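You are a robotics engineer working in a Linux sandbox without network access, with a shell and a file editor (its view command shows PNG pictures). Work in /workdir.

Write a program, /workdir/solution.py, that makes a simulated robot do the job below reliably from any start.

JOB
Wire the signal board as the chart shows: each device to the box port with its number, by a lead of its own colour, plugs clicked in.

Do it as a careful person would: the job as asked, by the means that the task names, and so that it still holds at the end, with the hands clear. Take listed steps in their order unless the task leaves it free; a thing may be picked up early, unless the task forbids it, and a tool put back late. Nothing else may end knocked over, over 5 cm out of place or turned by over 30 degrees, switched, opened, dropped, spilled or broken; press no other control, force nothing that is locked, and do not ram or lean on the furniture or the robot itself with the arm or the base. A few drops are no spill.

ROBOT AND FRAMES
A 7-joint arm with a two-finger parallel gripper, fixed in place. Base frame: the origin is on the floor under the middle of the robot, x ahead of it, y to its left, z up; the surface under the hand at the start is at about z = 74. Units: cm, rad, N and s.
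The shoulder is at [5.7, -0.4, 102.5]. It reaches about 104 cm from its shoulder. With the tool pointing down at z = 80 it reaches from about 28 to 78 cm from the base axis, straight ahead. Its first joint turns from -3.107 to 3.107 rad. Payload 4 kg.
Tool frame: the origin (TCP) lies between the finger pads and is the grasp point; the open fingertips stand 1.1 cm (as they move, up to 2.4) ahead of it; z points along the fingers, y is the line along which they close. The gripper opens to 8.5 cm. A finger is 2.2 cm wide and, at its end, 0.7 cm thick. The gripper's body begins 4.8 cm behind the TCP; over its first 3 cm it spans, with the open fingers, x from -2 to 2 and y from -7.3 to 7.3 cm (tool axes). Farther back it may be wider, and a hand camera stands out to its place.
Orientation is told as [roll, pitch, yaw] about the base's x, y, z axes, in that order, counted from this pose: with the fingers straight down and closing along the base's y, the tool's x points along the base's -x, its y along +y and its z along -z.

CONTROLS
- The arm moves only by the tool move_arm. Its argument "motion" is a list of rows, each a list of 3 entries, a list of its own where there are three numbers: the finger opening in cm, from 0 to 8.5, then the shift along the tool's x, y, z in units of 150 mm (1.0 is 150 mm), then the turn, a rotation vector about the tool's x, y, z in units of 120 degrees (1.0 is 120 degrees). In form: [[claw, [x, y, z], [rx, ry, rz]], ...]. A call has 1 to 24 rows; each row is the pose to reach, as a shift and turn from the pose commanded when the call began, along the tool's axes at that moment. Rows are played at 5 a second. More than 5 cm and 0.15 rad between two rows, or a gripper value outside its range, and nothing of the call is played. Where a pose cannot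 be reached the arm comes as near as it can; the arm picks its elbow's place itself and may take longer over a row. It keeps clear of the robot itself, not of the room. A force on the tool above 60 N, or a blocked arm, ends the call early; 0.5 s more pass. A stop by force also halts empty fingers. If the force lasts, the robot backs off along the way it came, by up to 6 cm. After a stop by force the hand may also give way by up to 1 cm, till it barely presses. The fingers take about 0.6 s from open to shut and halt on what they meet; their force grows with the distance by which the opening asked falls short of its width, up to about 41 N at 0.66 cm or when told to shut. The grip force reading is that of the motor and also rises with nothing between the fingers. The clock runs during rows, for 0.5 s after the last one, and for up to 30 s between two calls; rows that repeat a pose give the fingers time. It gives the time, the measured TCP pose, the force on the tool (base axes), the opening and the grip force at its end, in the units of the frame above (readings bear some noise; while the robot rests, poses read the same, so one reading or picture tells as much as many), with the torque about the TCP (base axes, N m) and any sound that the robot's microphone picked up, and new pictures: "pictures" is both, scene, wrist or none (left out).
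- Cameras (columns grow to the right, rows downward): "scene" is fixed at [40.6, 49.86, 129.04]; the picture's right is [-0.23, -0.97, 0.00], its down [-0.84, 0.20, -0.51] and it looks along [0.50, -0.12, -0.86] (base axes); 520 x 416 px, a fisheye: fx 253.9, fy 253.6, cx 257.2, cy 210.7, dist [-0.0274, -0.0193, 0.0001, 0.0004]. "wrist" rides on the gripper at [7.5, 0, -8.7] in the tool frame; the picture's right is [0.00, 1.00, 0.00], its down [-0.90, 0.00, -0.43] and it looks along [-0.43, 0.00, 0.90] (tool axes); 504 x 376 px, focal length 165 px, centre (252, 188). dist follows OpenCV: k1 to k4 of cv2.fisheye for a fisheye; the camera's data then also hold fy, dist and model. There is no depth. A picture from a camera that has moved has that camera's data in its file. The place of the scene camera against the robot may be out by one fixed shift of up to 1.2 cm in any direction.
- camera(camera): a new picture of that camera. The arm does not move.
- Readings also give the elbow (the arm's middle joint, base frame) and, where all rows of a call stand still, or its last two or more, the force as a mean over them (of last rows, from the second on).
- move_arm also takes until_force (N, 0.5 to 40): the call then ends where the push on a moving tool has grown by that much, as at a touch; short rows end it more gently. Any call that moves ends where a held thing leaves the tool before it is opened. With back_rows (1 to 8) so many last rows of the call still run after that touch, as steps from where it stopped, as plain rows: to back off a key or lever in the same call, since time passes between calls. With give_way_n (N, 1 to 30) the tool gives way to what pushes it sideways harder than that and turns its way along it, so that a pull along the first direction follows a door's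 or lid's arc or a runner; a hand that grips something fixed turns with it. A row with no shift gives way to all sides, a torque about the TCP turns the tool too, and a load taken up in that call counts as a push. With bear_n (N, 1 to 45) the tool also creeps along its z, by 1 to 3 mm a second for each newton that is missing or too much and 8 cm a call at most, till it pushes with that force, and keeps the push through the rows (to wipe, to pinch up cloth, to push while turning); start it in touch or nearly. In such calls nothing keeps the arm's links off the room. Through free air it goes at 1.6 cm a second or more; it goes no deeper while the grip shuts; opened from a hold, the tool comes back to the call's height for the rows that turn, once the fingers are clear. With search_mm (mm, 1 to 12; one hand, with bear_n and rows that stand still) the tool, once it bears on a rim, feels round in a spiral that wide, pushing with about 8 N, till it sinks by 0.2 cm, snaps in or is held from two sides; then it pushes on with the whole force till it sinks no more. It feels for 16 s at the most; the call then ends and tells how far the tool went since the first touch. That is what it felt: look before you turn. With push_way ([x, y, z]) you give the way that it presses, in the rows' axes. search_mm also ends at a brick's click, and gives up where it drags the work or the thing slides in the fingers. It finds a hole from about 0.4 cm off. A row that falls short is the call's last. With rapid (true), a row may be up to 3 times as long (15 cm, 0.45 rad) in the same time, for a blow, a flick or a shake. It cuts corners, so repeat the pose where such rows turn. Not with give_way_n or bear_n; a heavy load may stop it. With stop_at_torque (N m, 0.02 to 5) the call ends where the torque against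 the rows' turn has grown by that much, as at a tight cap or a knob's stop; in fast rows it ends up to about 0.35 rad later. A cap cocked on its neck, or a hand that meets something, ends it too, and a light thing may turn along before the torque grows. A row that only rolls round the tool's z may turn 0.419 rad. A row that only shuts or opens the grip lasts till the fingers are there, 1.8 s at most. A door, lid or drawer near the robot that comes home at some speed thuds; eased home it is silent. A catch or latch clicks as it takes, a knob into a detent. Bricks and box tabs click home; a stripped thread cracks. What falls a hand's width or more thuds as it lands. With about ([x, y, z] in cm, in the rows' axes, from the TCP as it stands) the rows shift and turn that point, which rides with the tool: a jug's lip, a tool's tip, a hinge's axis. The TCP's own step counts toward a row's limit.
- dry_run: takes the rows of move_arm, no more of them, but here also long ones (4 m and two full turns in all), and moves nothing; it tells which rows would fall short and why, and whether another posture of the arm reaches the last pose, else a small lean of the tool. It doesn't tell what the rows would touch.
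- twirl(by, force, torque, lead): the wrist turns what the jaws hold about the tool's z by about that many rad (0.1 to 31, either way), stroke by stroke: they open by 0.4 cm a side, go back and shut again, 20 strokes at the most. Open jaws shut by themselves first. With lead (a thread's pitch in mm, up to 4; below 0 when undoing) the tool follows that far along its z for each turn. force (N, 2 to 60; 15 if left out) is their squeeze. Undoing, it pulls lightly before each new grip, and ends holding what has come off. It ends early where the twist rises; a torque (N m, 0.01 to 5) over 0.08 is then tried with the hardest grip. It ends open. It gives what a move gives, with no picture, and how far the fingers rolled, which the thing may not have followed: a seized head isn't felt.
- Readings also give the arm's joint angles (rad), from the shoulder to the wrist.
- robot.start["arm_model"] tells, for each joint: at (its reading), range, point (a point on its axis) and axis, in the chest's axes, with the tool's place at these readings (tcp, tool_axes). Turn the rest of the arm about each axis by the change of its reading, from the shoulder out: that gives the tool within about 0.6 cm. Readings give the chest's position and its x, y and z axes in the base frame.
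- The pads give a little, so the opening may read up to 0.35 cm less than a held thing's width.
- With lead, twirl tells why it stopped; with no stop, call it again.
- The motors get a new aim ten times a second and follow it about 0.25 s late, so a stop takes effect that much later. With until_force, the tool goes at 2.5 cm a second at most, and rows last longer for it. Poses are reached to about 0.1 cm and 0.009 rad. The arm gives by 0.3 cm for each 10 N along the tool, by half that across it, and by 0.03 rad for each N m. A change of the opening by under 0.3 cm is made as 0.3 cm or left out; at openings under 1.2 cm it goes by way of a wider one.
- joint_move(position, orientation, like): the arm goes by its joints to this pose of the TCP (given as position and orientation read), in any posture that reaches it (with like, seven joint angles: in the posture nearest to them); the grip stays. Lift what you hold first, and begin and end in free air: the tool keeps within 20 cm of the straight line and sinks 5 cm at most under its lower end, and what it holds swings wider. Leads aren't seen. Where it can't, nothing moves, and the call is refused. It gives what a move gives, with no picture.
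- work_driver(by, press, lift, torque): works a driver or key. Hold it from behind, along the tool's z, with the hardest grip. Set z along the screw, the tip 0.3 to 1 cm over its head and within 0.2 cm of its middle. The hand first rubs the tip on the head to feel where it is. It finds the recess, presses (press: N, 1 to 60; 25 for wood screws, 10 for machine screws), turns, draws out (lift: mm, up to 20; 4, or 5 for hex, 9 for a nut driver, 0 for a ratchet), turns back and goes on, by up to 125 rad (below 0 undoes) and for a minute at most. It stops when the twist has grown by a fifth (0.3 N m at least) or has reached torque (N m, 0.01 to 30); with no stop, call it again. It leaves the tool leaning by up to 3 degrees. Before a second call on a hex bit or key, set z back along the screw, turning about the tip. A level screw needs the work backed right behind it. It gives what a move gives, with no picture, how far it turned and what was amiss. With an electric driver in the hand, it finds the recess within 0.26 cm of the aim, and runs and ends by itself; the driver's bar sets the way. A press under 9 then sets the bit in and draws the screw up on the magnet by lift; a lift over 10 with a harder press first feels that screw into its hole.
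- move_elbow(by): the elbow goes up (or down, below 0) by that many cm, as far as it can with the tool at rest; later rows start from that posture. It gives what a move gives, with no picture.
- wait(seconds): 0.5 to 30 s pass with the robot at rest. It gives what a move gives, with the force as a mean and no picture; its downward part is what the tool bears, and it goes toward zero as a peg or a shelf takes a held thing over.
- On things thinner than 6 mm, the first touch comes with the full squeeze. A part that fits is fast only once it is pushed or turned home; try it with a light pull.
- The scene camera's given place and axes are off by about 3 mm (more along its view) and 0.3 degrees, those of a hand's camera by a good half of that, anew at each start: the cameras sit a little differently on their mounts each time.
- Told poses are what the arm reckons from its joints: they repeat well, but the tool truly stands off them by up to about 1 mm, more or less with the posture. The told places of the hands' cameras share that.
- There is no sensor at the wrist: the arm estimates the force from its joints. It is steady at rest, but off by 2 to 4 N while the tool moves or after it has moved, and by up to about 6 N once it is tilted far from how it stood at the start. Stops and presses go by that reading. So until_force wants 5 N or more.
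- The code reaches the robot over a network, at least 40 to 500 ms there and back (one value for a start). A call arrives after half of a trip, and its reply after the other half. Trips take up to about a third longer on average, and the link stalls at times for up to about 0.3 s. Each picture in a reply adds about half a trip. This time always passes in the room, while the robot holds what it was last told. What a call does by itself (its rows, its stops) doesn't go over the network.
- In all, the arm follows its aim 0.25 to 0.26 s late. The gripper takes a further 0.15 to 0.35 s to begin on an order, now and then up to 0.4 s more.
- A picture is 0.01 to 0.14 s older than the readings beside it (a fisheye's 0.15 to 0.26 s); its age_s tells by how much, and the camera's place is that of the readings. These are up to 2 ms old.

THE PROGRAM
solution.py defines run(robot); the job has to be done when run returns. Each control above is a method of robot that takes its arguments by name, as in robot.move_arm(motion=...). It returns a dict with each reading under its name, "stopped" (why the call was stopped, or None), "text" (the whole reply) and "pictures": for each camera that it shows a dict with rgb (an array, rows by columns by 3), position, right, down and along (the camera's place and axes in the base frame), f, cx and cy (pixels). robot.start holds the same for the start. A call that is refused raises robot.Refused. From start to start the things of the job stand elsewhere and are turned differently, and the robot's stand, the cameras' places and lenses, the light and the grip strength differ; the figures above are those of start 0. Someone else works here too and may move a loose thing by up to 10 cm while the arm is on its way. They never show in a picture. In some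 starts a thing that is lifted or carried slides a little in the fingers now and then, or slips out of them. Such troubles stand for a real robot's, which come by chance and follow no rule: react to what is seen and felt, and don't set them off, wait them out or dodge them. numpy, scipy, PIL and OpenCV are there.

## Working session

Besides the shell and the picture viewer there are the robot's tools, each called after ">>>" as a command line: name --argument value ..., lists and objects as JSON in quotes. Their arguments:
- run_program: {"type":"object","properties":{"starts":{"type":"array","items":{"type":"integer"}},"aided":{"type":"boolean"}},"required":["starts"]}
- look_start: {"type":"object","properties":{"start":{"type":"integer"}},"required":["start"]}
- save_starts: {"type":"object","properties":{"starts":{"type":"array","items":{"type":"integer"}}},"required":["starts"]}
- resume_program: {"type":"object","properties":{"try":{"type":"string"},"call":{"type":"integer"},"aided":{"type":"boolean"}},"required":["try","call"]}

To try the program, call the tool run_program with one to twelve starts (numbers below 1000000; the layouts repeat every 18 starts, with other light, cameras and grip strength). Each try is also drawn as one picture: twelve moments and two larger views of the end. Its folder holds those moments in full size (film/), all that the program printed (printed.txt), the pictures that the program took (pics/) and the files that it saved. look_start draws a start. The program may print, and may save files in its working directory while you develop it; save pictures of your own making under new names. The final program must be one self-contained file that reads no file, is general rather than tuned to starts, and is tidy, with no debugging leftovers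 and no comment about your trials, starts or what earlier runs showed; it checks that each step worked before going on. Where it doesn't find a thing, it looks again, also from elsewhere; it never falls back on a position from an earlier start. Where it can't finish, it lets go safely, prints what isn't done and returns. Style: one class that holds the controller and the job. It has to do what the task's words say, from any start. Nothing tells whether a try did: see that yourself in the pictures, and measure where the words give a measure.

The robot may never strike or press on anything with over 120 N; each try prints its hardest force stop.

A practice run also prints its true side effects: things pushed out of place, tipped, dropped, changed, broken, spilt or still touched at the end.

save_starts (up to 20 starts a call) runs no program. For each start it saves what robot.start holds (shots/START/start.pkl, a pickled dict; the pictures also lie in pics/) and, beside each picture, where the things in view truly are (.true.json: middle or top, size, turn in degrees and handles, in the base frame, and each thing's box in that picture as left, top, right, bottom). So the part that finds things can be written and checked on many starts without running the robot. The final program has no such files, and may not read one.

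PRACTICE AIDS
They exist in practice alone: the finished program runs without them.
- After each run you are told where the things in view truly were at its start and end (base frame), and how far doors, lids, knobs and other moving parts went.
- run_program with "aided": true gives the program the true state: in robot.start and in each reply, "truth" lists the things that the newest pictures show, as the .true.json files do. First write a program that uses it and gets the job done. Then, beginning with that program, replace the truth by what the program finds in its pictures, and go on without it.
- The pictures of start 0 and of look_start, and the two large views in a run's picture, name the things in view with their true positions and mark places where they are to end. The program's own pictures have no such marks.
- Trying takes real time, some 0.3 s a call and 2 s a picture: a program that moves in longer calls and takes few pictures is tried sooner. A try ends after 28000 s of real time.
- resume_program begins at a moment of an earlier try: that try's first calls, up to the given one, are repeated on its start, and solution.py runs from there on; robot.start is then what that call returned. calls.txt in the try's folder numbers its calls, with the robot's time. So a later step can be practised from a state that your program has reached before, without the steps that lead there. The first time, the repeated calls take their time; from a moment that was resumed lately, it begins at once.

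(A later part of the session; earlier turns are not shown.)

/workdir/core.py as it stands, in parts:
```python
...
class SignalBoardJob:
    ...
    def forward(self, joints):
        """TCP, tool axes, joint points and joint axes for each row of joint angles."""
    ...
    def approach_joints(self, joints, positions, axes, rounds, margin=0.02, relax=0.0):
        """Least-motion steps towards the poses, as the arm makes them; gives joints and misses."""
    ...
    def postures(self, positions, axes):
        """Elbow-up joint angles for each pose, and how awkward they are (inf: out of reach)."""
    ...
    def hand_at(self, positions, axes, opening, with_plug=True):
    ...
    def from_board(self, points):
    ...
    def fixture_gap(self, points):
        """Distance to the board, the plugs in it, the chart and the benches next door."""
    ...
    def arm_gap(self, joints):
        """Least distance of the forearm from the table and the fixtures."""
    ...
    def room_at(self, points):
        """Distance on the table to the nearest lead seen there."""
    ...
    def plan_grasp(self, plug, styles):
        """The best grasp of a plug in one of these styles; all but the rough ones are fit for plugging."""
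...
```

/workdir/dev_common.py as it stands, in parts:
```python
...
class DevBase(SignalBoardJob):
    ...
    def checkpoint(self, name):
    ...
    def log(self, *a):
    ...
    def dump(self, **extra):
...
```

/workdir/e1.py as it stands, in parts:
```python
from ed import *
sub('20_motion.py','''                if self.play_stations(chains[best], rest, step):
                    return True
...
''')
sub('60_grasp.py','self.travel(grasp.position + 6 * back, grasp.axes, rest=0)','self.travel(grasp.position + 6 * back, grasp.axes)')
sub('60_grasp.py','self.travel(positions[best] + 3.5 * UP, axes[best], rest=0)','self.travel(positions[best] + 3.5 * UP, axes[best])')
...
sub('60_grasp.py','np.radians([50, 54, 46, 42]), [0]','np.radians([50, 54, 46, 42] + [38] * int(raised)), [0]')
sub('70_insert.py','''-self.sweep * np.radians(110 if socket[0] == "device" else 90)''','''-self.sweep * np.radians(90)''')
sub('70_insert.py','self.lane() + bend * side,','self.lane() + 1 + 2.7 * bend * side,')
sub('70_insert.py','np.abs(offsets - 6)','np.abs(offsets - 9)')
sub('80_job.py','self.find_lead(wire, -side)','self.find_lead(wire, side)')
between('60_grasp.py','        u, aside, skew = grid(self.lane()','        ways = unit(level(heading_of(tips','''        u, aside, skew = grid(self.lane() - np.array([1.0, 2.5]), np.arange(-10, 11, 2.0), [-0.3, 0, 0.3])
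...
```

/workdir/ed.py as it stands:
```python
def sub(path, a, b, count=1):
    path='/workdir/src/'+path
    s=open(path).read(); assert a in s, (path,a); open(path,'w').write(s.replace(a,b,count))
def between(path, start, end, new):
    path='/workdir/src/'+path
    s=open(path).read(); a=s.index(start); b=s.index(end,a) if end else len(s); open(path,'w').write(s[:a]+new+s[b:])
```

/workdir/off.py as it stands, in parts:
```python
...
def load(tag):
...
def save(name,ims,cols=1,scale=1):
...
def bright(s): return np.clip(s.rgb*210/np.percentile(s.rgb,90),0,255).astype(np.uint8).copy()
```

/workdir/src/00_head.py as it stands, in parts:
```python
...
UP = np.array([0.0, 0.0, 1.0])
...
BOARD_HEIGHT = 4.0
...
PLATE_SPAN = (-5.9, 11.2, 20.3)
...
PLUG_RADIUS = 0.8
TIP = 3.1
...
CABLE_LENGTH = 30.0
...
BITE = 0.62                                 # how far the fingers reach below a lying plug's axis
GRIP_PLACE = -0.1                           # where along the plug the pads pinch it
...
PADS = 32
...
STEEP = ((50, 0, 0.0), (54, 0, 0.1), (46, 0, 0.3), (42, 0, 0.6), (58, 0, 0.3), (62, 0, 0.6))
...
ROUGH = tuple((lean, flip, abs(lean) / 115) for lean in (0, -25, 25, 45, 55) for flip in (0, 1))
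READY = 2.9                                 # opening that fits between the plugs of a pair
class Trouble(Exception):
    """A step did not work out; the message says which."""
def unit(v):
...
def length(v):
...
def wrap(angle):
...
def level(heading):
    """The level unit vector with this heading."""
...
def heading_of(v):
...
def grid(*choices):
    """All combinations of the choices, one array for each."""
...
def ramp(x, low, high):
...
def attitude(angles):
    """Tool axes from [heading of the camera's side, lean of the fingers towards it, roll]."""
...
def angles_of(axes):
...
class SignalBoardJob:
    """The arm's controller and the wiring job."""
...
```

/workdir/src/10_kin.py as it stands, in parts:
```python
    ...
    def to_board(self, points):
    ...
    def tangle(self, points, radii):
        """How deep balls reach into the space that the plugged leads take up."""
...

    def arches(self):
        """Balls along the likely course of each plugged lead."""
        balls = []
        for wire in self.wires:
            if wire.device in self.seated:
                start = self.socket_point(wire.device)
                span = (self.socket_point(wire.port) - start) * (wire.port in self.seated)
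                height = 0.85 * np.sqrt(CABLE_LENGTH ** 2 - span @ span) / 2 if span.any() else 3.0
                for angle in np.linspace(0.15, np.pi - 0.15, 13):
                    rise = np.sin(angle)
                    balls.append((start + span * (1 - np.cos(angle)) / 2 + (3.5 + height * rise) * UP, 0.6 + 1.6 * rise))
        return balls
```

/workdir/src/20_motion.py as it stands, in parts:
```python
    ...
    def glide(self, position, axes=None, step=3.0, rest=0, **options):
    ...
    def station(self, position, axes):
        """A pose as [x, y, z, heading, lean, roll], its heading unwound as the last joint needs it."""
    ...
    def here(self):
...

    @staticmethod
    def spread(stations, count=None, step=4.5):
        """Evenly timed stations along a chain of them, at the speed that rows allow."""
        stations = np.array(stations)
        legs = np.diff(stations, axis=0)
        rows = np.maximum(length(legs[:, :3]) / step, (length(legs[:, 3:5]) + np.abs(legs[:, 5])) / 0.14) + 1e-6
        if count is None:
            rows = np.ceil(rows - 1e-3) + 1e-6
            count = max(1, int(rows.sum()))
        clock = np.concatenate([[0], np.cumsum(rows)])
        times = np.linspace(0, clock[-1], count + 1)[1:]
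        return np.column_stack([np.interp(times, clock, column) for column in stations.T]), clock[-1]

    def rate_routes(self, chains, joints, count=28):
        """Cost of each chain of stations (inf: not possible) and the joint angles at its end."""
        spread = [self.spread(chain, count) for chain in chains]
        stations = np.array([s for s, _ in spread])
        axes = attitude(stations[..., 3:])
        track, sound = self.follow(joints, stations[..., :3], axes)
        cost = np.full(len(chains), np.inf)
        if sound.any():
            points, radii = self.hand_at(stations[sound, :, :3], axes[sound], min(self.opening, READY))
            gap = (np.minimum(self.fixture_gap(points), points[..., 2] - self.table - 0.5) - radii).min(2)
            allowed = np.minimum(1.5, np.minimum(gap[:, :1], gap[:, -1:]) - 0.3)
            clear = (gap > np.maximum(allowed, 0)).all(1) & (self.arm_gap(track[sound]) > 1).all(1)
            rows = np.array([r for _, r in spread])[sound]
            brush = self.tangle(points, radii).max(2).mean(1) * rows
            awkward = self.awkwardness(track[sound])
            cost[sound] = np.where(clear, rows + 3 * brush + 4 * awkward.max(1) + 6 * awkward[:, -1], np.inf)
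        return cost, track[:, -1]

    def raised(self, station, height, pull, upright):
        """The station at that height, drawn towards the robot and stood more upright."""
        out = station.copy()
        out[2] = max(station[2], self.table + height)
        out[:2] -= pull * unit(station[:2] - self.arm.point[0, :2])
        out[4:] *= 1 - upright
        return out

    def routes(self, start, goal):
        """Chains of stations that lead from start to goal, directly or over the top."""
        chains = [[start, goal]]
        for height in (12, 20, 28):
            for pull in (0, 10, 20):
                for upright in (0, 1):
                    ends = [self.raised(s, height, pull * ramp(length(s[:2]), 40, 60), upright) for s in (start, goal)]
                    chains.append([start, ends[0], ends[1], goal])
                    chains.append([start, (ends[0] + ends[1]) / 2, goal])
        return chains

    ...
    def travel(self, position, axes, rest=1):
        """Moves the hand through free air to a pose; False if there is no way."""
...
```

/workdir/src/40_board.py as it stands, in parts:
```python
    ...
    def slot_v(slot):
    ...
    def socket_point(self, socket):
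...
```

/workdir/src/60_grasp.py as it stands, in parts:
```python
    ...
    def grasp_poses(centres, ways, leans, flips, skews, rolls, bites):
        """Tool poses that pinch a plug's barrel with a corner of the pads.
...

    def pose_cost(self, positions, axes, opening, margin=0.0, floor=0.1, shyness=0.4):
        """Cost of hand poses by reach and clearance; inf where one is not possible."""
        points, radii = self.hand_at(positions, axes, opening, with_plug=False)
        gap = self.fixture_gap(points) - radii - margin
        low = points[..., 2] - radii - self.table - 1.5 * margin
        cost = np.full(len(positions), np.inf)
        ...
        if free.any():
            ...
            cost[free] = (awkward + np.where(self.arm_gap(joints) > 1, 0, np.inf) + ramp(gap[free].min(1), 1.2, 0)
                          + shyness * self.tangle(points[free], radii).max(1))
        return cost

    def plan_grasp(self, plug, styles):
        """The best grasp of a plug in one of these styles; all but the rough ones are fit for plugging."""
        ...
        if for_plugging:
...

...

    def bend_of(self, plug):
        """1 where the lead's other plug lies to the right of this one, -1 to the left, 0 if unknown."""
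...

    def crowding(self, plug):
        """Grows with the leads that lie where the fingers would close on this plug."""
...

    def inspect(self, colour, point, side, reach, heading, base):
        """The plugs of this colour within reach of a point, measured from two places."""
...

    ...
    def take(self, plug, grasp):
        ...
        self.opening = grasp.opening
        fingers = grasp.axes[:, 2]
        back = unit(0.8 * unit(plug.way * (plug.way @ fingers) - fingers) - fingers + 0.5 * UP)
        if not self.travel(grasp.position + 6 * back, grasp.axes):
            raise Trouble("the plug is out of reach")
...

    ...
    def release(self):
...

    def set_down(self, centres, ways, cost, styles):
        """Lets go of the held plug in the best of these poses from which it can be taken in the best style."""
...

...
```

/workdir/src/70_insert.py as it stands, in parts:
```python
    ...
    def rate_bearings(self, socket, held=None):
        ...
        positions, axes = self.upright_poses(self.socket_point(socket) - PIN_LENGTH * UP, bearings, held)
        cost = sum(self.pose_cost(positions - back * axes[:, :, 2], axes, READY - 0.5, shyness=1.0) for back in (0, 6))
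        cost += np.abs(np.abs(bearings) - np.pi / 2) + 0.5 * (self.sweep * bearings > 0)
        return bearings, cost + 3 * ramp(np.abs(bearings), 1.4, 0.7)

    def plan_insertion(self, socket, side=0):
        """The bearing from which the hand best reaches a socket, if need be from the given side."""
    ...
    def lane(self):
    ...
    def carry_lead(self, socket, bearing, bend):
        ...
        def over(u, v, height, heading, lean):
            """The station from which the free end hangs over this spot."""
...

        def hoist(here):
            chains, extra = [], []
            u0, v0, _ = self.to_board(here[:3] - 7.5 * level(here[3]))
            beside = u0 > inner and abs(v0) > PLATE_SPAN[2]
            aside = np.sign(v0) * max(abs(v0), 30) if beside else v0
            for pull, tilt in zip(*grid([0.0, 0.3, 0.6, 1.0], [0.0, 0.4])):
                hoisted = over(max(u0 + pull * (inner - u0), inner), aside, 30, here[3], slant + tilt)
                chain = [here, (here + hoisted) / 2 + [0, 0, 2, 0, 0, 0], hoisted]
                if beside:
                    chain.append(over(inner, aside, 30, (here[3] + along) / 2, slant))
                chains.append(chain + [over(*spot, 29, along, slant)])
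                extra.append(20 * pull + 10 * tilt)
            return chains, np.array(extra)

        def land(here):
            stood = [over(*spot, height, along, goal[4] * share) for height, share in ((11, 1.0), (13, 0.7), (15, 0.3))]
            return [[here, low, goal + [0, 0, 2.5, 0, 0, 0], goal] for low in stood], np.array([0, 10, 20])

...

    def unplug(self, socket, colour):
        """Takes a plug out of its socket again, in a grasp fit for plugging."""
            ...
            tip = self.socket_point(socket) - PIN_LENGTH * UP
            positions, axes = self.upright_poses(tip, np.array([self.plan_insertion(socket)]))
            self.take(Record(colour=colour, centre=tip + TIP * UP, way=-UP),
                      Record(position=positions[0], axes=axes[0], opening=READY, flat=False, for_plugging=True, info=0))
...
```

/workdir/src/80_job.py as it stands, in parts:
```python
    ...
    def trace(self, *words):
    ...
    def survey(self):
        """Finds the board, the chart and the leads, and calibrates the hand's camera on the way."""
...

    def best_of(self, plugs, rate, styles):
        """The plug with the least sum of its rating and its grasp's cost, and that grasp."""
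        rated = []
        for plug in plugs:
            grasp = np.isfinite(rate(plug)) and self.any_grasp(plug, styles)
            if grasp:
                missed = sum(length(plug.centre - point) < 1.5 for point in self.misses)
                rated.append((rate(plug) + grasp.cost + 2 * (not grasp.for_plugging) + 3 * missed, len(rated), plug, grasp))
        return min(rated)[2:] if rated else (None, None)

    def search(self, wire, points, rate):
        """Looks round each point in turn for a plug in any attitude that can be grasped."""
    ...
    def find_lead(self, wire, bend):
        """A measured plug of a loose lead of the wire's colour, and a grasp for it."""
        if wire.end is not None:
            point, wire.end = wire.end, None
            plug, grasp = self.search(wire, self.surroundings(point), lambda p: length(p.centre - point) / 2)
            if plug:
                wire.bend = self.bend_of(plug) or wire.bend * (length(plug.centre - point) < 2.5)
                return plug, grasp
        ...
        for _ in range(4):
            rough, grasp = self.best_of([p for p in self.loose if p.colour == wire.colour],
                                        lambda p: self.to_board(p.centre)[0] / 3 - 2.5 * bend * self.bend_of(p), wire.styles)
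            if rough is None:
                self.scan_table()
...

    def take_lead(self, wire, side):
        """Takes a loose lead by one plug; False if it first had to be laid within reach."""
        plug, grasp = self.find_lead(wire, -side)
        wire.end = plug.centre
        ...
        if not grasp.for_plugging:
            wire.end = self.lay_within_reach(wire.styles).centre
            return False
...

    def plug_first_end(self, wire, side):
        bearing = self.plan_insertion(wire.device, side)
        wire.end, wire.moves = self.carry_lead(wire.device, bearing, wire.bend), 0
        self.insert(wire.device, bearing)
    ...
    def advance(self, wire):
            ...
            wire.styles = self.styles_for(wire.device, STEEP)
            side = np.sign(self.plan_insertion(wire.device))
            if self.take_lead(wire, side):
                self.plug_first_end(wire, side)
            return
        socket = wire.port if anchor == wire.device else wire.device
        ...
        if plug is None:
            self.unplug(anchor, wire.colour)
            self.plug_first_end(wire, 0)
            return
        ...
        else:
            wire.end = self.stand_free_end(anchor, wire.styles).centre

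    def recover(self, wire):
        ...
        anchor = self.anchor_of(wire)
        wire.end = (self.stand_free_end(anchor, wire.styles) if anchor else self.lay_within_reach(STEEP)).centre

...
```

View /workdir/v/s.png

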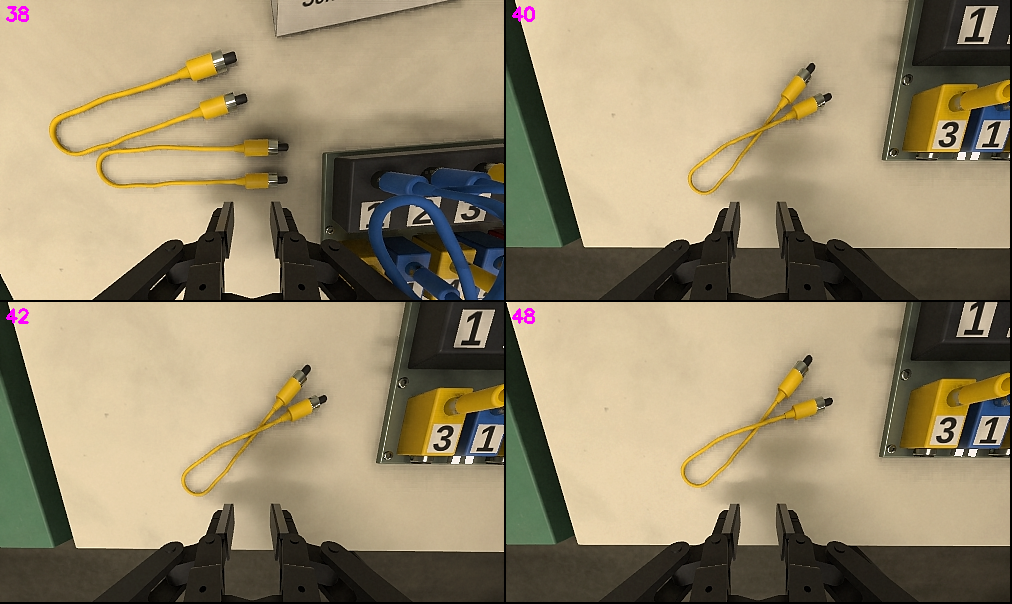

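```bash
cd /workdir; awk '/CHECKPOINT w0/,0' runs/034_start0/log.txt | cut -c1-200 | head -9; tail -22 runs/034_start0/log.txt | cut -c1-220| grep -E "FREE|grip|set|chosen"; echo; awk '/CHECKPOINT w1/,0' runs/034_start5/log.txt | cut -c1-200 | head -24
```

```text
[   53   47] CHECKPOINT w0 call 26
[   53   47] insertion ('device', 1) -90.0 0.39 #9
[   53   47] chosen blue [-9.63 24.7  -3.2 ] -110.0 True 1.0 #9
[   60   53] measured [-9.71 24.69  0.8 ] [-109.12    0.  ] 0.97 #11
[   62   54] elbow [ 1.12  0.69  0.24  1.74  0.07  0.73 -1.63] -> [ 1.12  0.69  0.24  1.74  0.07  0.73 -1.63] [-0.01  0.01  0.  ] 1.9s
[   63   54] elbow [ 1.12  0.69  0.24  1.74  0.07  0.73 -1.63] -> [ 1.12  0.69  0.24  1.74  0.07  0.73 -1.63] [0. 0. 0.] 1.0s
[   63   54] TROUBLE the plug is out of reach #11
[   66   57] insertion ('device', 1) -90.0 0.39 #11
[   70   63] measured [-2.81 25.67  0.8 ] [-87.57  -0.  ] 0.96 #13
[  117  105] grip 1.55 41.5 [-0.58 -0.02  1.87] [0.64 0.   0.77] [50.    0.    0.    0.62 -0.1 ] [-87.3   50.19  -0.23] #19
[  156  152] FREE END [-11.   18.6] (array([-5.54, 18.95,  1.5 ]), array([-171.84,  -24.25]), False) | B( -5.6   6.4  1.6 h-172 p-25) via (6 10 11)(6 11 11) bend -1.0 #21
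[  169  160] grip 1.55 41.0 [-1.82  0.07  1.62] [ 0.9  -0.    0.43] [25.   0.   0.   0.4  1.3] [-172.21    1.09    0.29] #21
[  179  172] set down [-10.43  19.07  -2.52] 148.17 0.89 #21
[  188  181] FREE END [-10.43  19.07] (array([-6.18, 18.69,  1.27]), array([-178.73,  -19.48]), False) | B( -6.2   6.2  1.3 h-177 p-18) via (6 10 9)(6 10 10) bend -1.0 #23
[  202  190] grip 1.55 40.8 [-1.26 -0.06  1.38] [0.91 0.   0.42] [25.   0.   0.   0.9  1.3] [-178.8     5.39    0.17] #23
[  212  203] set down [-10.43  19.07  -2.52] 148.17 0.85 #23

[  191  216] CHECKPOINT w1 call 88
[  191  216] insertion ('device', 3) -90.0 0.39 #15
[  198  223] chosen blue [ 5.99 30.47 -3.2 ] -70.0 False 1.0 #17
[  203  228] measured [ 5.97 30.5   0.8 ] [-71.77   0.  ] 0.97 #19
[  211  233] closing #19
[  213  235] grip 1.56 26.4 [-0.34 -0.03  2.08] [-0.91 -0.   -0.42] [25.    0.    0.    0.62  0.  ] [108.21  24.87   0.06] #19
[  229  257] set down [-8.9 30.  -3.2] 100.0 5.72 #19
[  229  257] insertion ('device', 3) -90.0 0.39 #19
[  235  262] measured [-8.49 30.57  0.87] [115.51  -6.24] 0.92 #21
[  248  270] closing #21
[  249  271] grip 1.52 26.8 [-0.38 -0.04  1.92] [ 0.7  -0.01  0.72] [46.    0.    0.    0.62 -0.1 ] [115.08  39.71   0.17] #21
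[  251  273] insertion ('device', 3) -90.0 0.38 #21
[  255  278] elbow [-0.05  1.38 -1.22  1.2   0.59  0.98  1.23] -> [ 0.32  1.05 -0.17  1.22 -0.65  1.02  1.99] [-0.01  0.04  0.04] 3.7s
[  256  278] elbow [ 0.32  1.05 -0.17  1.22 -0.65  1.02  1.99] -> [ 0.32  1.05 -0.17  1.22 -0.65  1.02  1.99] [ 0.02 -0.02 -0.03] 1.2s
[  256  278] TROUBLE there is no way to the front of the board #21
[  267  292] set down [-8.9 30.  -3.2] 100.0 3.04 #21
[  267  292] insertion ('device', 3) -90.0 0.39 #21
[  275  299] elbow [ 1.36  0.74  0.8   1.71 -0.55  0.78 -0.38] -> [ 1.14  0.65  0.41  1.7  -0.17  0.69 -0.7 ] [0.01 0.01 0.04] 2.4s
[  277  302] measured [-8.75 30.69  0.8 ] [118.39  -0.  ] 0.94 #23
[  289  309] closing #23
[  291  311] grip 1.56 26.6 [-0.51 -0.03  1.99] [ 0.74 -0.01  0.67] [42.    0.    0.    0.62 -0.1 ] [117.78  41.88   0.4 ] #23
[  293  313] insertion ('device', 3) -90.0 0.46 #23
[  294  315] elbow [ 0.17  1.14 -0.5   1.16 -0.33  0.99  1.84] -> [ 0.29  1.09 -0.21  1.17 -0.62  1.07  2.02] [0.01 0.03 0.  ] 1.7s
[  296  316] elbow [ 0.29  1.09 -0.21  1.17 -0.62  1.07  2.02] -> [ 0.29  1.09 -0.22  1.17 -0.62  1.07  2.01] [ 0.   -0.02 -0.04] 1.2s
```

```bash
cd /workdir; cat >> off.py <<'E'
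def from_ck(tag,w):
    d=sorted(glob.glob('runs/*'+tag))[-1]
    j=SignalBoardJob.__new__(SignalBoardJob); j.__dict__.update(pickle.load(open(d+'/ck_w%d.pkl'%w,'rb'))); j.trace=lambda *a:print(*a); return j
def put(j,q):
    j.joints=np.array(q,float); t,a,_,_=j.forward(j.joints[None]); j.position,j.axes=t[0],a[0]; j.aim=(t[0],a[0])
def why(j,chain,count=28):
    st=j.spread(chain,count)[0]; ax=attitude(st[:,3:]); q=j.joints[None].copy(); out=[]
    for k in range(count):
        a,m=j.approach_joints(q,st[k:k+1,:3],ax[k:k+1],3)
        P,R=j.hand_at(st[k,:3],ax[k],READY); gap=(np.minimum(j.fixture_gap(P),P[:,2]-j.table-0.5)-R).min()
        print(k,st[k,:3],np.degrees(st[k,3:]),a[0],"miss %.3f jump %.2f gap %.1f arm %.1f"%(m[0],np.abs(a-q).max(),gap,j.arm_gap(a)[0])); q=a
E
python3 - <<'E'
from off import *
j=from_ck('034_start0',0); put(j,[1.12,0.69,0.24,1.74,0.07,0.73,-1.63])
p=Record(centre=j.from_board([-9.71,24.69,-3.2]),way=level(np.radians(-109.1)),colour='blue')
g=j.plan_grasp(p,STEEP); print(g.info,g.cost,j.postures(g.position[None],g.axes[None]))
f=g.axes[:,2]; back=unit(0.8*unit(p.way*(p.way@f)-f)-f+0.5*UP)
ch=j.routes(j.here(),j.station(g.position+6*back,g.axes)); print(j.rate_routes(ch,j.joints)[0]); why(j,ch[0],12)
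E
```

```text
[50.    0.    0.    0.62 -0.1 ] 1.218113156611079 (array([[ 0.9 ,  1.41,  0.  ,  0.58,  0.28,  1.98, -2.8 ]]), array([1.22]))
[inf inf inf inf inf inf inf inf inf inf inf inf inf inf inf inf inf inf inf inf inf inf inf inf inf inf inf inf inf inf inf inf inf inf inf inf inf]
0 [38.23 35.24 81.23] [-42.95  14.59  -0.08] [ 1.19  0.72  0.31  1.7   0.08  0.78 -1.75] miss 0.000 jump 0.12 gap 4.2 arm 24.8
1 [38.62 35.19 81.32] [-48.96  17.81  -0.08] [ 1.24  0.76  0.36  1.65  0.07  0.84 -1.86] miss 0.000 jump 0.11 gap 4.2 arm 23.1
2 [39.01 35.15 81.4 ] [-54.98  21.03  -0.07] [ 1.27  0.8   0.41  1.59  0.07  0.92 -1.96] miss 0.000 jump 0.10 gap 4.3 arm 21.1
3 [39.4  35.1  81.48] [-60.99  24.25  -0.06] [ 1.3   0.85  0.45  1.52  0.05  1.02 -2.05] miss 0.000 jump 0.09 gap 4.4 arm 19.2
4 [39.8  35.05 81.56] [-67.    27.47  -0.05] [ 1.3   0.91  0.48  1.43  0.04  1.13 -2.13] miss 0.000 jump 0.11 gap 4.5 arm 17.2
5 [40.19 35.01 81.65] [-73.02  30.69  -0.05] [ 1.3   0.97  0.51  1.33  0.01  1.24 -2.2 ] miss 0.000 jump 0.12 gap 4.6 arm 15.3
6 [40.58 34.96 81.73] [-79.03  33.91  -0.04] [ 1.28  1.03  0.53  1.22 -0.01  1.37 -2.26] miss 0.000 jump 0.13 gap 4.7 arm 13.5
7 [40.98 34.92 81.81] [-85.05  37.12  -0.03] [ 1.25  1.1   0.55  1.1  -0.04  1.5  -2.33] miss 0.000 jump 0.13 gap 4.8 arm 11.9
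8 [41.37 34.87 81.9 ] [-91.06  40.34  -0.02] [ 1.21  1.17  0.57  0.96 -0.06  1.65 -2.39] miss 0.000 jump 0.14 gap 4.9 arm 10.5
9 [41.76 34.83 81.98] [-97.07  43.56  -0.02] [ 1.16  1.24  0.58  0.81 -0.09  1.8  -2.45] miss 0.000 jump 0.15 gap 5.0 arm 9.4
10 [42.15 34.78 82.06] [-103.09   46.78   -0.01] [ 1.09  1.33  0.58  0.63 -0.13  1.97 -2.52] miss 0.000 jump 0.18 gap 5.2 arm 8.7
11 [42.55 34.73 82.14] [-109.1   50.     0. ] [ 0.93  1.24 -0.09  0.53  0.39  1.97 -2.79] miss 0.308 jump 0.67 gap 5.3 arm 14.4
```

```bash
cd /workdir; python3 - <<'E'
from off import *
ims=[]
for tag,ids in (('034_start2',(29,30)),('034_start4',(29,30)),('034_start7',(58,59)),('034_start8',(36,37))):
    j,shots,D=load(tag)
    ims+=[bright(shots[k])[:240] for k in ids]
save('s',ims,2,1.0)
E
```

```text
(no output)
```

View /workdir/v/s.png

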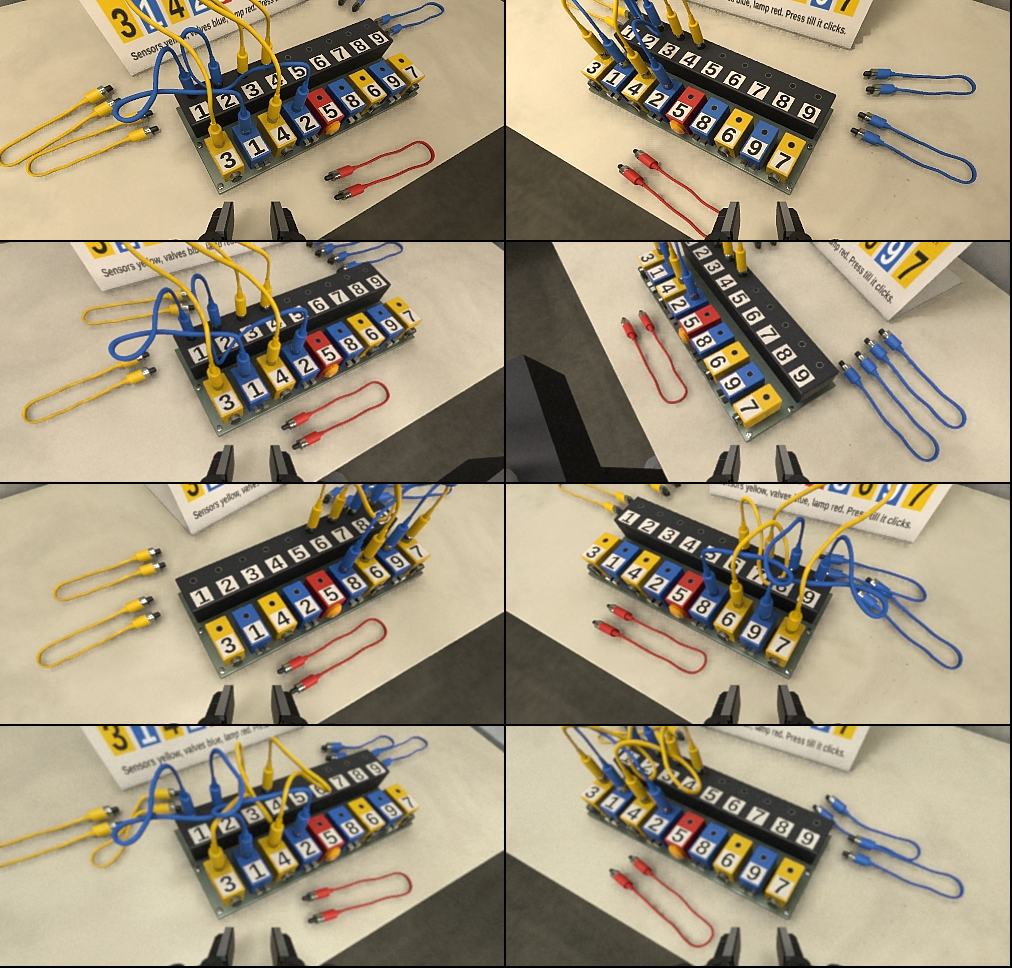

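```bash
cd /workdir; python3 - <<'E'
from ed import *
between('60_grasp.py','    def plan_grasp(','    def bend_of(','''    @staticmethod
    def way_back(axes, way):
        """The direction in which fingers with these axes leave a plug without sweeping along it."""
        fingers = axes[..., 2]
        return unit(0.8 * unit((fingers @ way)[..., None] * way - fingers) - fingers + 0.5 * UP)

    def plan_grasp(self, plug, styles):
        """The best grasp of a plug in one of these styles; all but the rough ones are fit for plugging."""
        raised = plug.centre[2] > self.table + PLUG_RADIUS + 0.2
        for_plugging = styles is not ROUGH
        if for_plugging:
            places = [GRIP_PLACE, GRIP_PLACE + 0.4]
            skews, rolls, bites = ([0, -10, 10], range(-180, 180, 15), [BITE, 0.9]) if raised else ([0, -8, 8], [0], [BITE])
        else:
            places = [0, 1.3]
            skews, rolls, bites = (([0], range(-180, 180, 20), [0.4, 0.9]) if raised else
                                   ([0, -12, 12, -24, 24, -34, 34], [0, -9, 9], [BITE, 0.35]))
        style, places, skews, rolls, bites = grid(range(len(styles)), places, np.radians(skews), np.radians(rolls), bites)
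        leans, flips, wish = np.array(styles)[style].T
        wish = (wish + (places > places[0]) + (8 if for_plugging else 4) * np.abs(skews)
                + 2.5 * np.abs(rolls) * length(plug.way[:2]) + 2 * (bites.max() - bites))
        positions, axes = self.grasp_poses(plug.centre + np.outer(places, plug.way), plug.way, np.radians(leans),
                                           flips, skews, rolls, bites)
        openings = (READY, READY - 0.6)
        cost = np.array([wish + READY - opening + self.pose_cost(positions, axes, opening)
                         + self.crowding(positions, axes, opening) for opening in openings])
        starts = positions + 5 * self.way_back(axes, plug.way)
        hopeful = cost.min(0) < min(cost.min() + 5, 12)
        cost[:, ~hopeful] = np.inf
        if hopeful.any():
            cost[:, hopeful] += self.pose_cost(starts[hopeful], axes[hopeful], READY)
        narrow, best = np.unravel_index(np.argmin(cost), cost.shape)
        if not np.isfinite(cost[narrow, best]):
            return None
        return Record(position=positions[best], axes=axes[best], cost=cost[narrow, best], for_plugging=for_plugging,
                      flat=not raised, opening=openings[narrow] + 2.0 * abs(skews[best]),
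                      info=np.array([leans[best], *np.degrees([skews[best], rolls[best]]), bites[best], places[best], openings[narrow], cost[narrow, best]]))

    def any_grasp(self, plug, styles):
        """A grasp fit for plugging, unless it is much worse than a rough one or has just failed."""
        missed = sum(length(plug.centre - point) < 1.5 for point in self.misses)
        grasp = None if missed % 2 else self.plan_grasp(plug, styles)
        if grasp is None or grasp.cost > 5:
            rough = self.plan_grasp(plug, ROUGH)
            if rough and (grasp is None or rough.cost + 4 < grasp.cost):
                grasp = rough
        if grasp:
            grasp.cost += 2.5 * (not grasp.for_plugging) + 1.5 * missed
        return grasp

''')
between('60_grasp.py','    def crowding(','    def inspect(','''    def crowding(self, positions, axes, opening):
        """Grows with the share of the fingertips that would come down on leads."""
        points, radii = self.hand_at(positions, axes, opening, with_plug=False)
        low = ramp(points[:, :PADS, 2] - radii[:PADS] - self.table, 1.5, 0.3) * (radii[:PADS] > 0)
        return 12 * (low * (self.room_at(points[:, :PADS]) < 0.15)).sum(1) / np.maximum(low.sum(1), 4)

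''')
sub('60_grasp.py','''        fingers = grasp.axes[:, 2]
        back = unit(0.8 * unit(plug.way * (plug.way @ fingers) - fingers) - fingers + 0.5 * UP)
        if not self.travel(grasp.position + 6 * back, grasp.axes):''','''        back = self.way_back(grasp.axes, plug.way)
        if not self.travel(grasp.position + 5 * back, grasp.axes):''')
between('60_grasp.py','    def set_down(',None,'''    def set_down(self, centres, ways, cost, styles, bend=0):
        """Lets go of the held plug in the best of these poses from which it can be taken in the best style.

        It is brought in from the side of its mate, so that the two are drawn apart.
        """
        cost = cost + sum(3 * (length(centres - point) < 4) for point in self.misses)
        order = np.argsort(cost)[:500]
        centres, ways, zero = centres[order], ways[order], np.zeros(len(order))
        lean, flip, _ = min(styles, key=lambda style: style[2])
        positions, axes = self.grasp_poses(centres, ways, zero + np.radians(lean), zero + flip, zero, zero, zero + BITE)
        cost = cost[order] + self.pose_cost(positions, axes, READY) + self.pose_cost(positions + 5 * UP, axes, READY)
        kept, tips = grid(np.argsort(cost)[:120], [0.0, 0.45, -0.45])
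        centres, ways = centres[kept], ways[kept]
        side = np.sign(self.held.way[0])
        lean = np.pi / 2 - np.arctan2(abs(self.held.way[0]), self.held.way[2]) + np.arcsin(ways[:, 2]) - tips
        axes = attitude(np.column_stack([heading_of(ways) + np.pi * (side < 0), side * lean, 0 * lean]))
        positions = centres - axes @ self.held.centre + np.outer(0.15 + 1.8 * np.abs(tips), UP)
        starts = positions + 3.5 * UP + 6 * bend * unit(np.cross(ways, UP))
        cost = (cost[kept] + 3 * np.abs(tips) + self.pose_cost(positions, axes, READY, floor=-1.0)
                + self.pose_cost(starts, axes, READY))
        for best in np.argsort(cost)[:4]:
            if np.isfinite(cost[best]) and self.travel(starts[best], axes[best]):
                self.glide(positions[best] + 1.5 * UP, step=1.0)
                self.glide(positions[best], step=0.3, until_force=7)
                self.release()
                self.glide(positions[best] + 2 * UP - 3 * axes[best][:, 2])
                self.trace("set down", self.to_board(centres[best]), np.degrees(heading_of(ways[best])), tips[best], cost[best])
                return centres[best]
        raise Trouble("there is no place to lay the plug")

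    def lay_within_reach(self, styles, bend):
        """Lays a loose lead's plug on a free spot where it can be taken for plugging; gives that spot."""
        start, way = self.position + self.axes @ self.held.centre, self.axes @ self.held.way
        now = heading_of(way) if abs(way[2]) < 0.9 else angles_of(self.axes)[0]
        u, v, heading = grid(np.arange(self.edge + 6, 24, 3.0), np.arange(-48, 49, 3.0), np.radians(np.arange(-100, 101, 20)))
        centres, ways = self.from_board(np.column_stack([u, v, 0 * u + PLUG_RADIUS - BOARD_HEIGHT])), level(heading)
        mates = centres + 4 * bend * np.cross(ways, UP)
        room = np.min([np.minimum(self.room_at(spots), self.fixture_gap(spots))
                       for spots in [centres + s * ways for s in (-4, -1, 2, 4)] + [mates]], 0)
        wrist = centres - 27 * ways - self.arm.point[0]
        cost = (length(centres - start) / 10 + 0.7 * np.abs(wrap(heading - now)) + 6 * ramp(room, 4.0, 1.5)
                + 8 * ramp(length(wrist[:, :2]), 62, 72) + 3 * ramp(length(centres[:, :2]), 62, 76)
                + sum(3 * ramp(self.to_board(mates + s * ways)[:, 0], self.edge + 10, self.edge + 1) for s in (-14, 2)))
        return self.set_down(centres, ways, np.where(room > 1.5, cost, np.inf), styles, bend)

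    def stand_free_end(self, anchor, styles):
        """Stands the second plug on its tip in front of the board, pointing away from the first; gives its place."""
        u, aside, skew = grid(self.lane() - np.array([1.0, 2.5]), np.arange(-12, 13, 2.0), [-0.3, 0, 0.3])
        tips = self.from_board(np.column_stack([u, self.slot_v(anchor[1]) + aside, 0 * u + 0.4 - BOARD_HEIGHT]))
        ways = unit(level(heading_of(tips - self.socket_point(anchor)) + skew) - 0.37 * UP)
        cost = (np.abs(length(tips - self.position) - 9) / 5 + np.abs(skew)
                + 6 * ramp(self.room_at(tips - 1.5 * ways), 4.0, 1.0))
        return self.set_down(tips - TIP * ways, ways, cost, styles)

''')
sub('60_grasp.py','floor=0.1, shyness=0.4):','floor=0.1):')
sub('60_grasp.py','+ shyness * self.tangle(','+ self.tangle(')
sub('70_insert.py',', READY - 0.5, shyness=1.0)',', READY - 0.5)')
sub('70_insert.py','''        cost += np.abs(np.abs(bearings) - np.pi / 2) + 0.5 * (self.sweep * bearings > 0)
''','''        usual_side = self.sweep if socket[0] == "device" else -self.sweep
        cost += np.abs(np.abs(bearings) - np.pi / 2) + 1.2 * (usual_side * bearings < 0)
''')
between('10_kin.py','    def arches(',None,'''    def arches(self):
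        """Balls along the likely courses of each plugged lead: upright, or fallen over towards the finished side."""
        balls = []
        for wire in self.wires:
            if wire.device in self.seated:
                start = self.socket_point(wire.device)
                span = (self.socket_point(wire.port) - start) * (wire.port in self.seated)
                height = 0.85 * np.sqrt(CABLE_LENGTH ** 2 - span @ span) / 2 if span.any() else 3.0
                for angle in np.linspace(0.15, np.pi - 0.15, 13):
                    rise = np.sin(angle)
                    foot = start + span * (1 - np.cos(angle)) / 2 + 3.5 * UP
                    balls.append((foot + height * rise * UP, 0.6 + 1.6 * rise))
                    if span.any():
                        balls.append((foot + 4 * rise * UP + 0.75 * height * rise ** 3 * self.sweep * self.board.axes[:, 1], 0.6 + rise))
        return balls

''')
between('70_insert.py','        def hoist(here):','        def land(','''        def hoist(here):
            chains, extra = [], []
            u0, v0, _ = self.to_board(here[:3] - 7.5 * level(here[3]))
            beside = u0 > inner and abs(v0) > PLATE_SPAN[2]
            start = np.array([max(u0, inner), np.sign(v0) * max(abs(v0), 30) if beside else v0])
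            gate = np.array([inner, np.sign(v0) * 28]) if beside else spot
            for pull, swing, ease in zip(*grid([0.0, 0.3, 0.6, 1.0], [0.0, 0.5], [0.0, 0.35, 0.7])):
                hoisted = over(*(start + pull * (gate - start)), 30, here[3] + swing * (along - here[3]), slant)
                chain = [(here + hoisted) / 2 + [0, 0, 2, 0, 0, 0], hoisted]
                if beside:
                    chain.append(over(*gate, 30, (hoisted[3] + along) / 2, slant))
                chains.append([here] + [self.eased(station, ease) for station in chain + [over(*spot, 29, along, slant)]])
                extra.append(20 * pull + 10 * swing + 15 * ease)
            return chains, np.array(extra)

''')
sub('20_motion.py','    def routes(','''    def eased(self, station, amount):
        """The station with the hand's body leaning towards the robot, the more the farther off it is."""
        away = station[:2] - self.arm.point[0, :2]
        angle = heading_of(away) - station[3]
        return station + amount * ramp(length(away), 45, 62) * np.array([0, 0, 0, 0, np.cos(angle), np.sin(angle)])

    def routes(''')
between('80_job.py','    def best_of(','    def search(','''    def best_of(self, plugs, rate, styles):
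        """The plug with the least sum of its rating and its grasp's cost, and that grasp."""
        best = (np.inf, None, None)
        for plug in sorted(plugs, key=rate):
            grasp = rate(plug) < best[0] and self.any_grasp(plug, styles)
            if grasp and rate(plug) + grasp.cost < best[0]:
                best = (rate(plug) + grasp.cost, plug, grasp)
        return best[1:]

''')
sub('80_job.py','''            rough, grasp = self.best_of([p for p in self.loose if p.colour == wire.colour],
                                        lambda p: self.to_board(p.centre)[0] / 3 - 2.5 * bend * self.bend_of(p), wire.styles)
''','''            rough, grasp = self.best_of([p for p in self.loose if p.colour == wire.colour], rate, wire.styles)
''')
sub('80_job.py','''        """A measured plug of a loose lead of the wire's colour, and a grasp for it."""
''','''        """A measured plug of a loose lead of the wire's colour, and a grasp for it."""
        def rate(plug):
            u, v, _ = self.to_board(plug.centre)
            return u / 3 - 5 * self.sweep * np.sign(v) - 2.5 * bend * self.bend_of(plug)

''')
sub('80_job.py','self.lay_within_reach(wire.styles).centre','self.lay_within_reach(wire.styles, wire.bend)')
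sub('80_job.py','self.stand_free_end(anchor, wire.styles).centre','self.stand_free_end(anchor, wire.styles)')
sub('80_job.py','wire.end = (self.stand_free_end(anchor, wire.styles) if anchor else self.lay_within_reach(STEEP)).centre','wire.end = self.stand_free_end(anchor, wire.styles) if anchor else self.lay_within_reach(STEEP, wire.bend)')
sub('80_job.py','''    def plug_first_end(self, wire, side):
        bearing = self.plan_insertion(wire.device, side)
''','''    def plug_first_end(self, wire):
        bearing = self.plan_insertion(wire.device, -wire.bend)
''')
sub('80_job.py','''            side = np.sign(self.plan_insertion(wire.device))
            if self.take_lead(wire, side):
                self.plug_first_end(wire, side)
''','''            if self.take_lead(wire):
                self.plug_first_end(wire)
''')
sub('80_job.py','''            self.unplug(anchor, wire.colour)
            self.plug_first_end(wire, 0)''','''            self.unplug(anchor, wire)
            self.plug_first_end(wire)''')
sub('80_job.py','def take_lead(self, wire, side):','def take_lead(self, wire):')
sub('80_job.py','self.find_lead(wire, -side)','self.find_lead(wire, -np.sign(self.plan_insertion(wire.device)))')
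sub('70_insert.py','def unplug(self, socket, colour):','def unplug(self, socket, wire):')
sub('70_insert.py','np.array([self.plan_insertion(socket)])','np.array([self.plan_insertion(socket, -wire.bend)])')
sub('70_insert.py','Record(colour=colour, centre=tip','Record(colour=wire.colour, centre=tip')
E
cat > d_s.py <<'E'
class Dev(DevBase): pass
def run(robot):
    j = Dev(robot)
    try:
        j.survey(); j.log("survey", j.board.origin, len(j.loose)); j.checkpoint("w0")
    except Exception:
        j.log(traceback.format_exc()[-900:])
    j.dump()
E
./build.sh d_s.py
```

```text
(no output)
```

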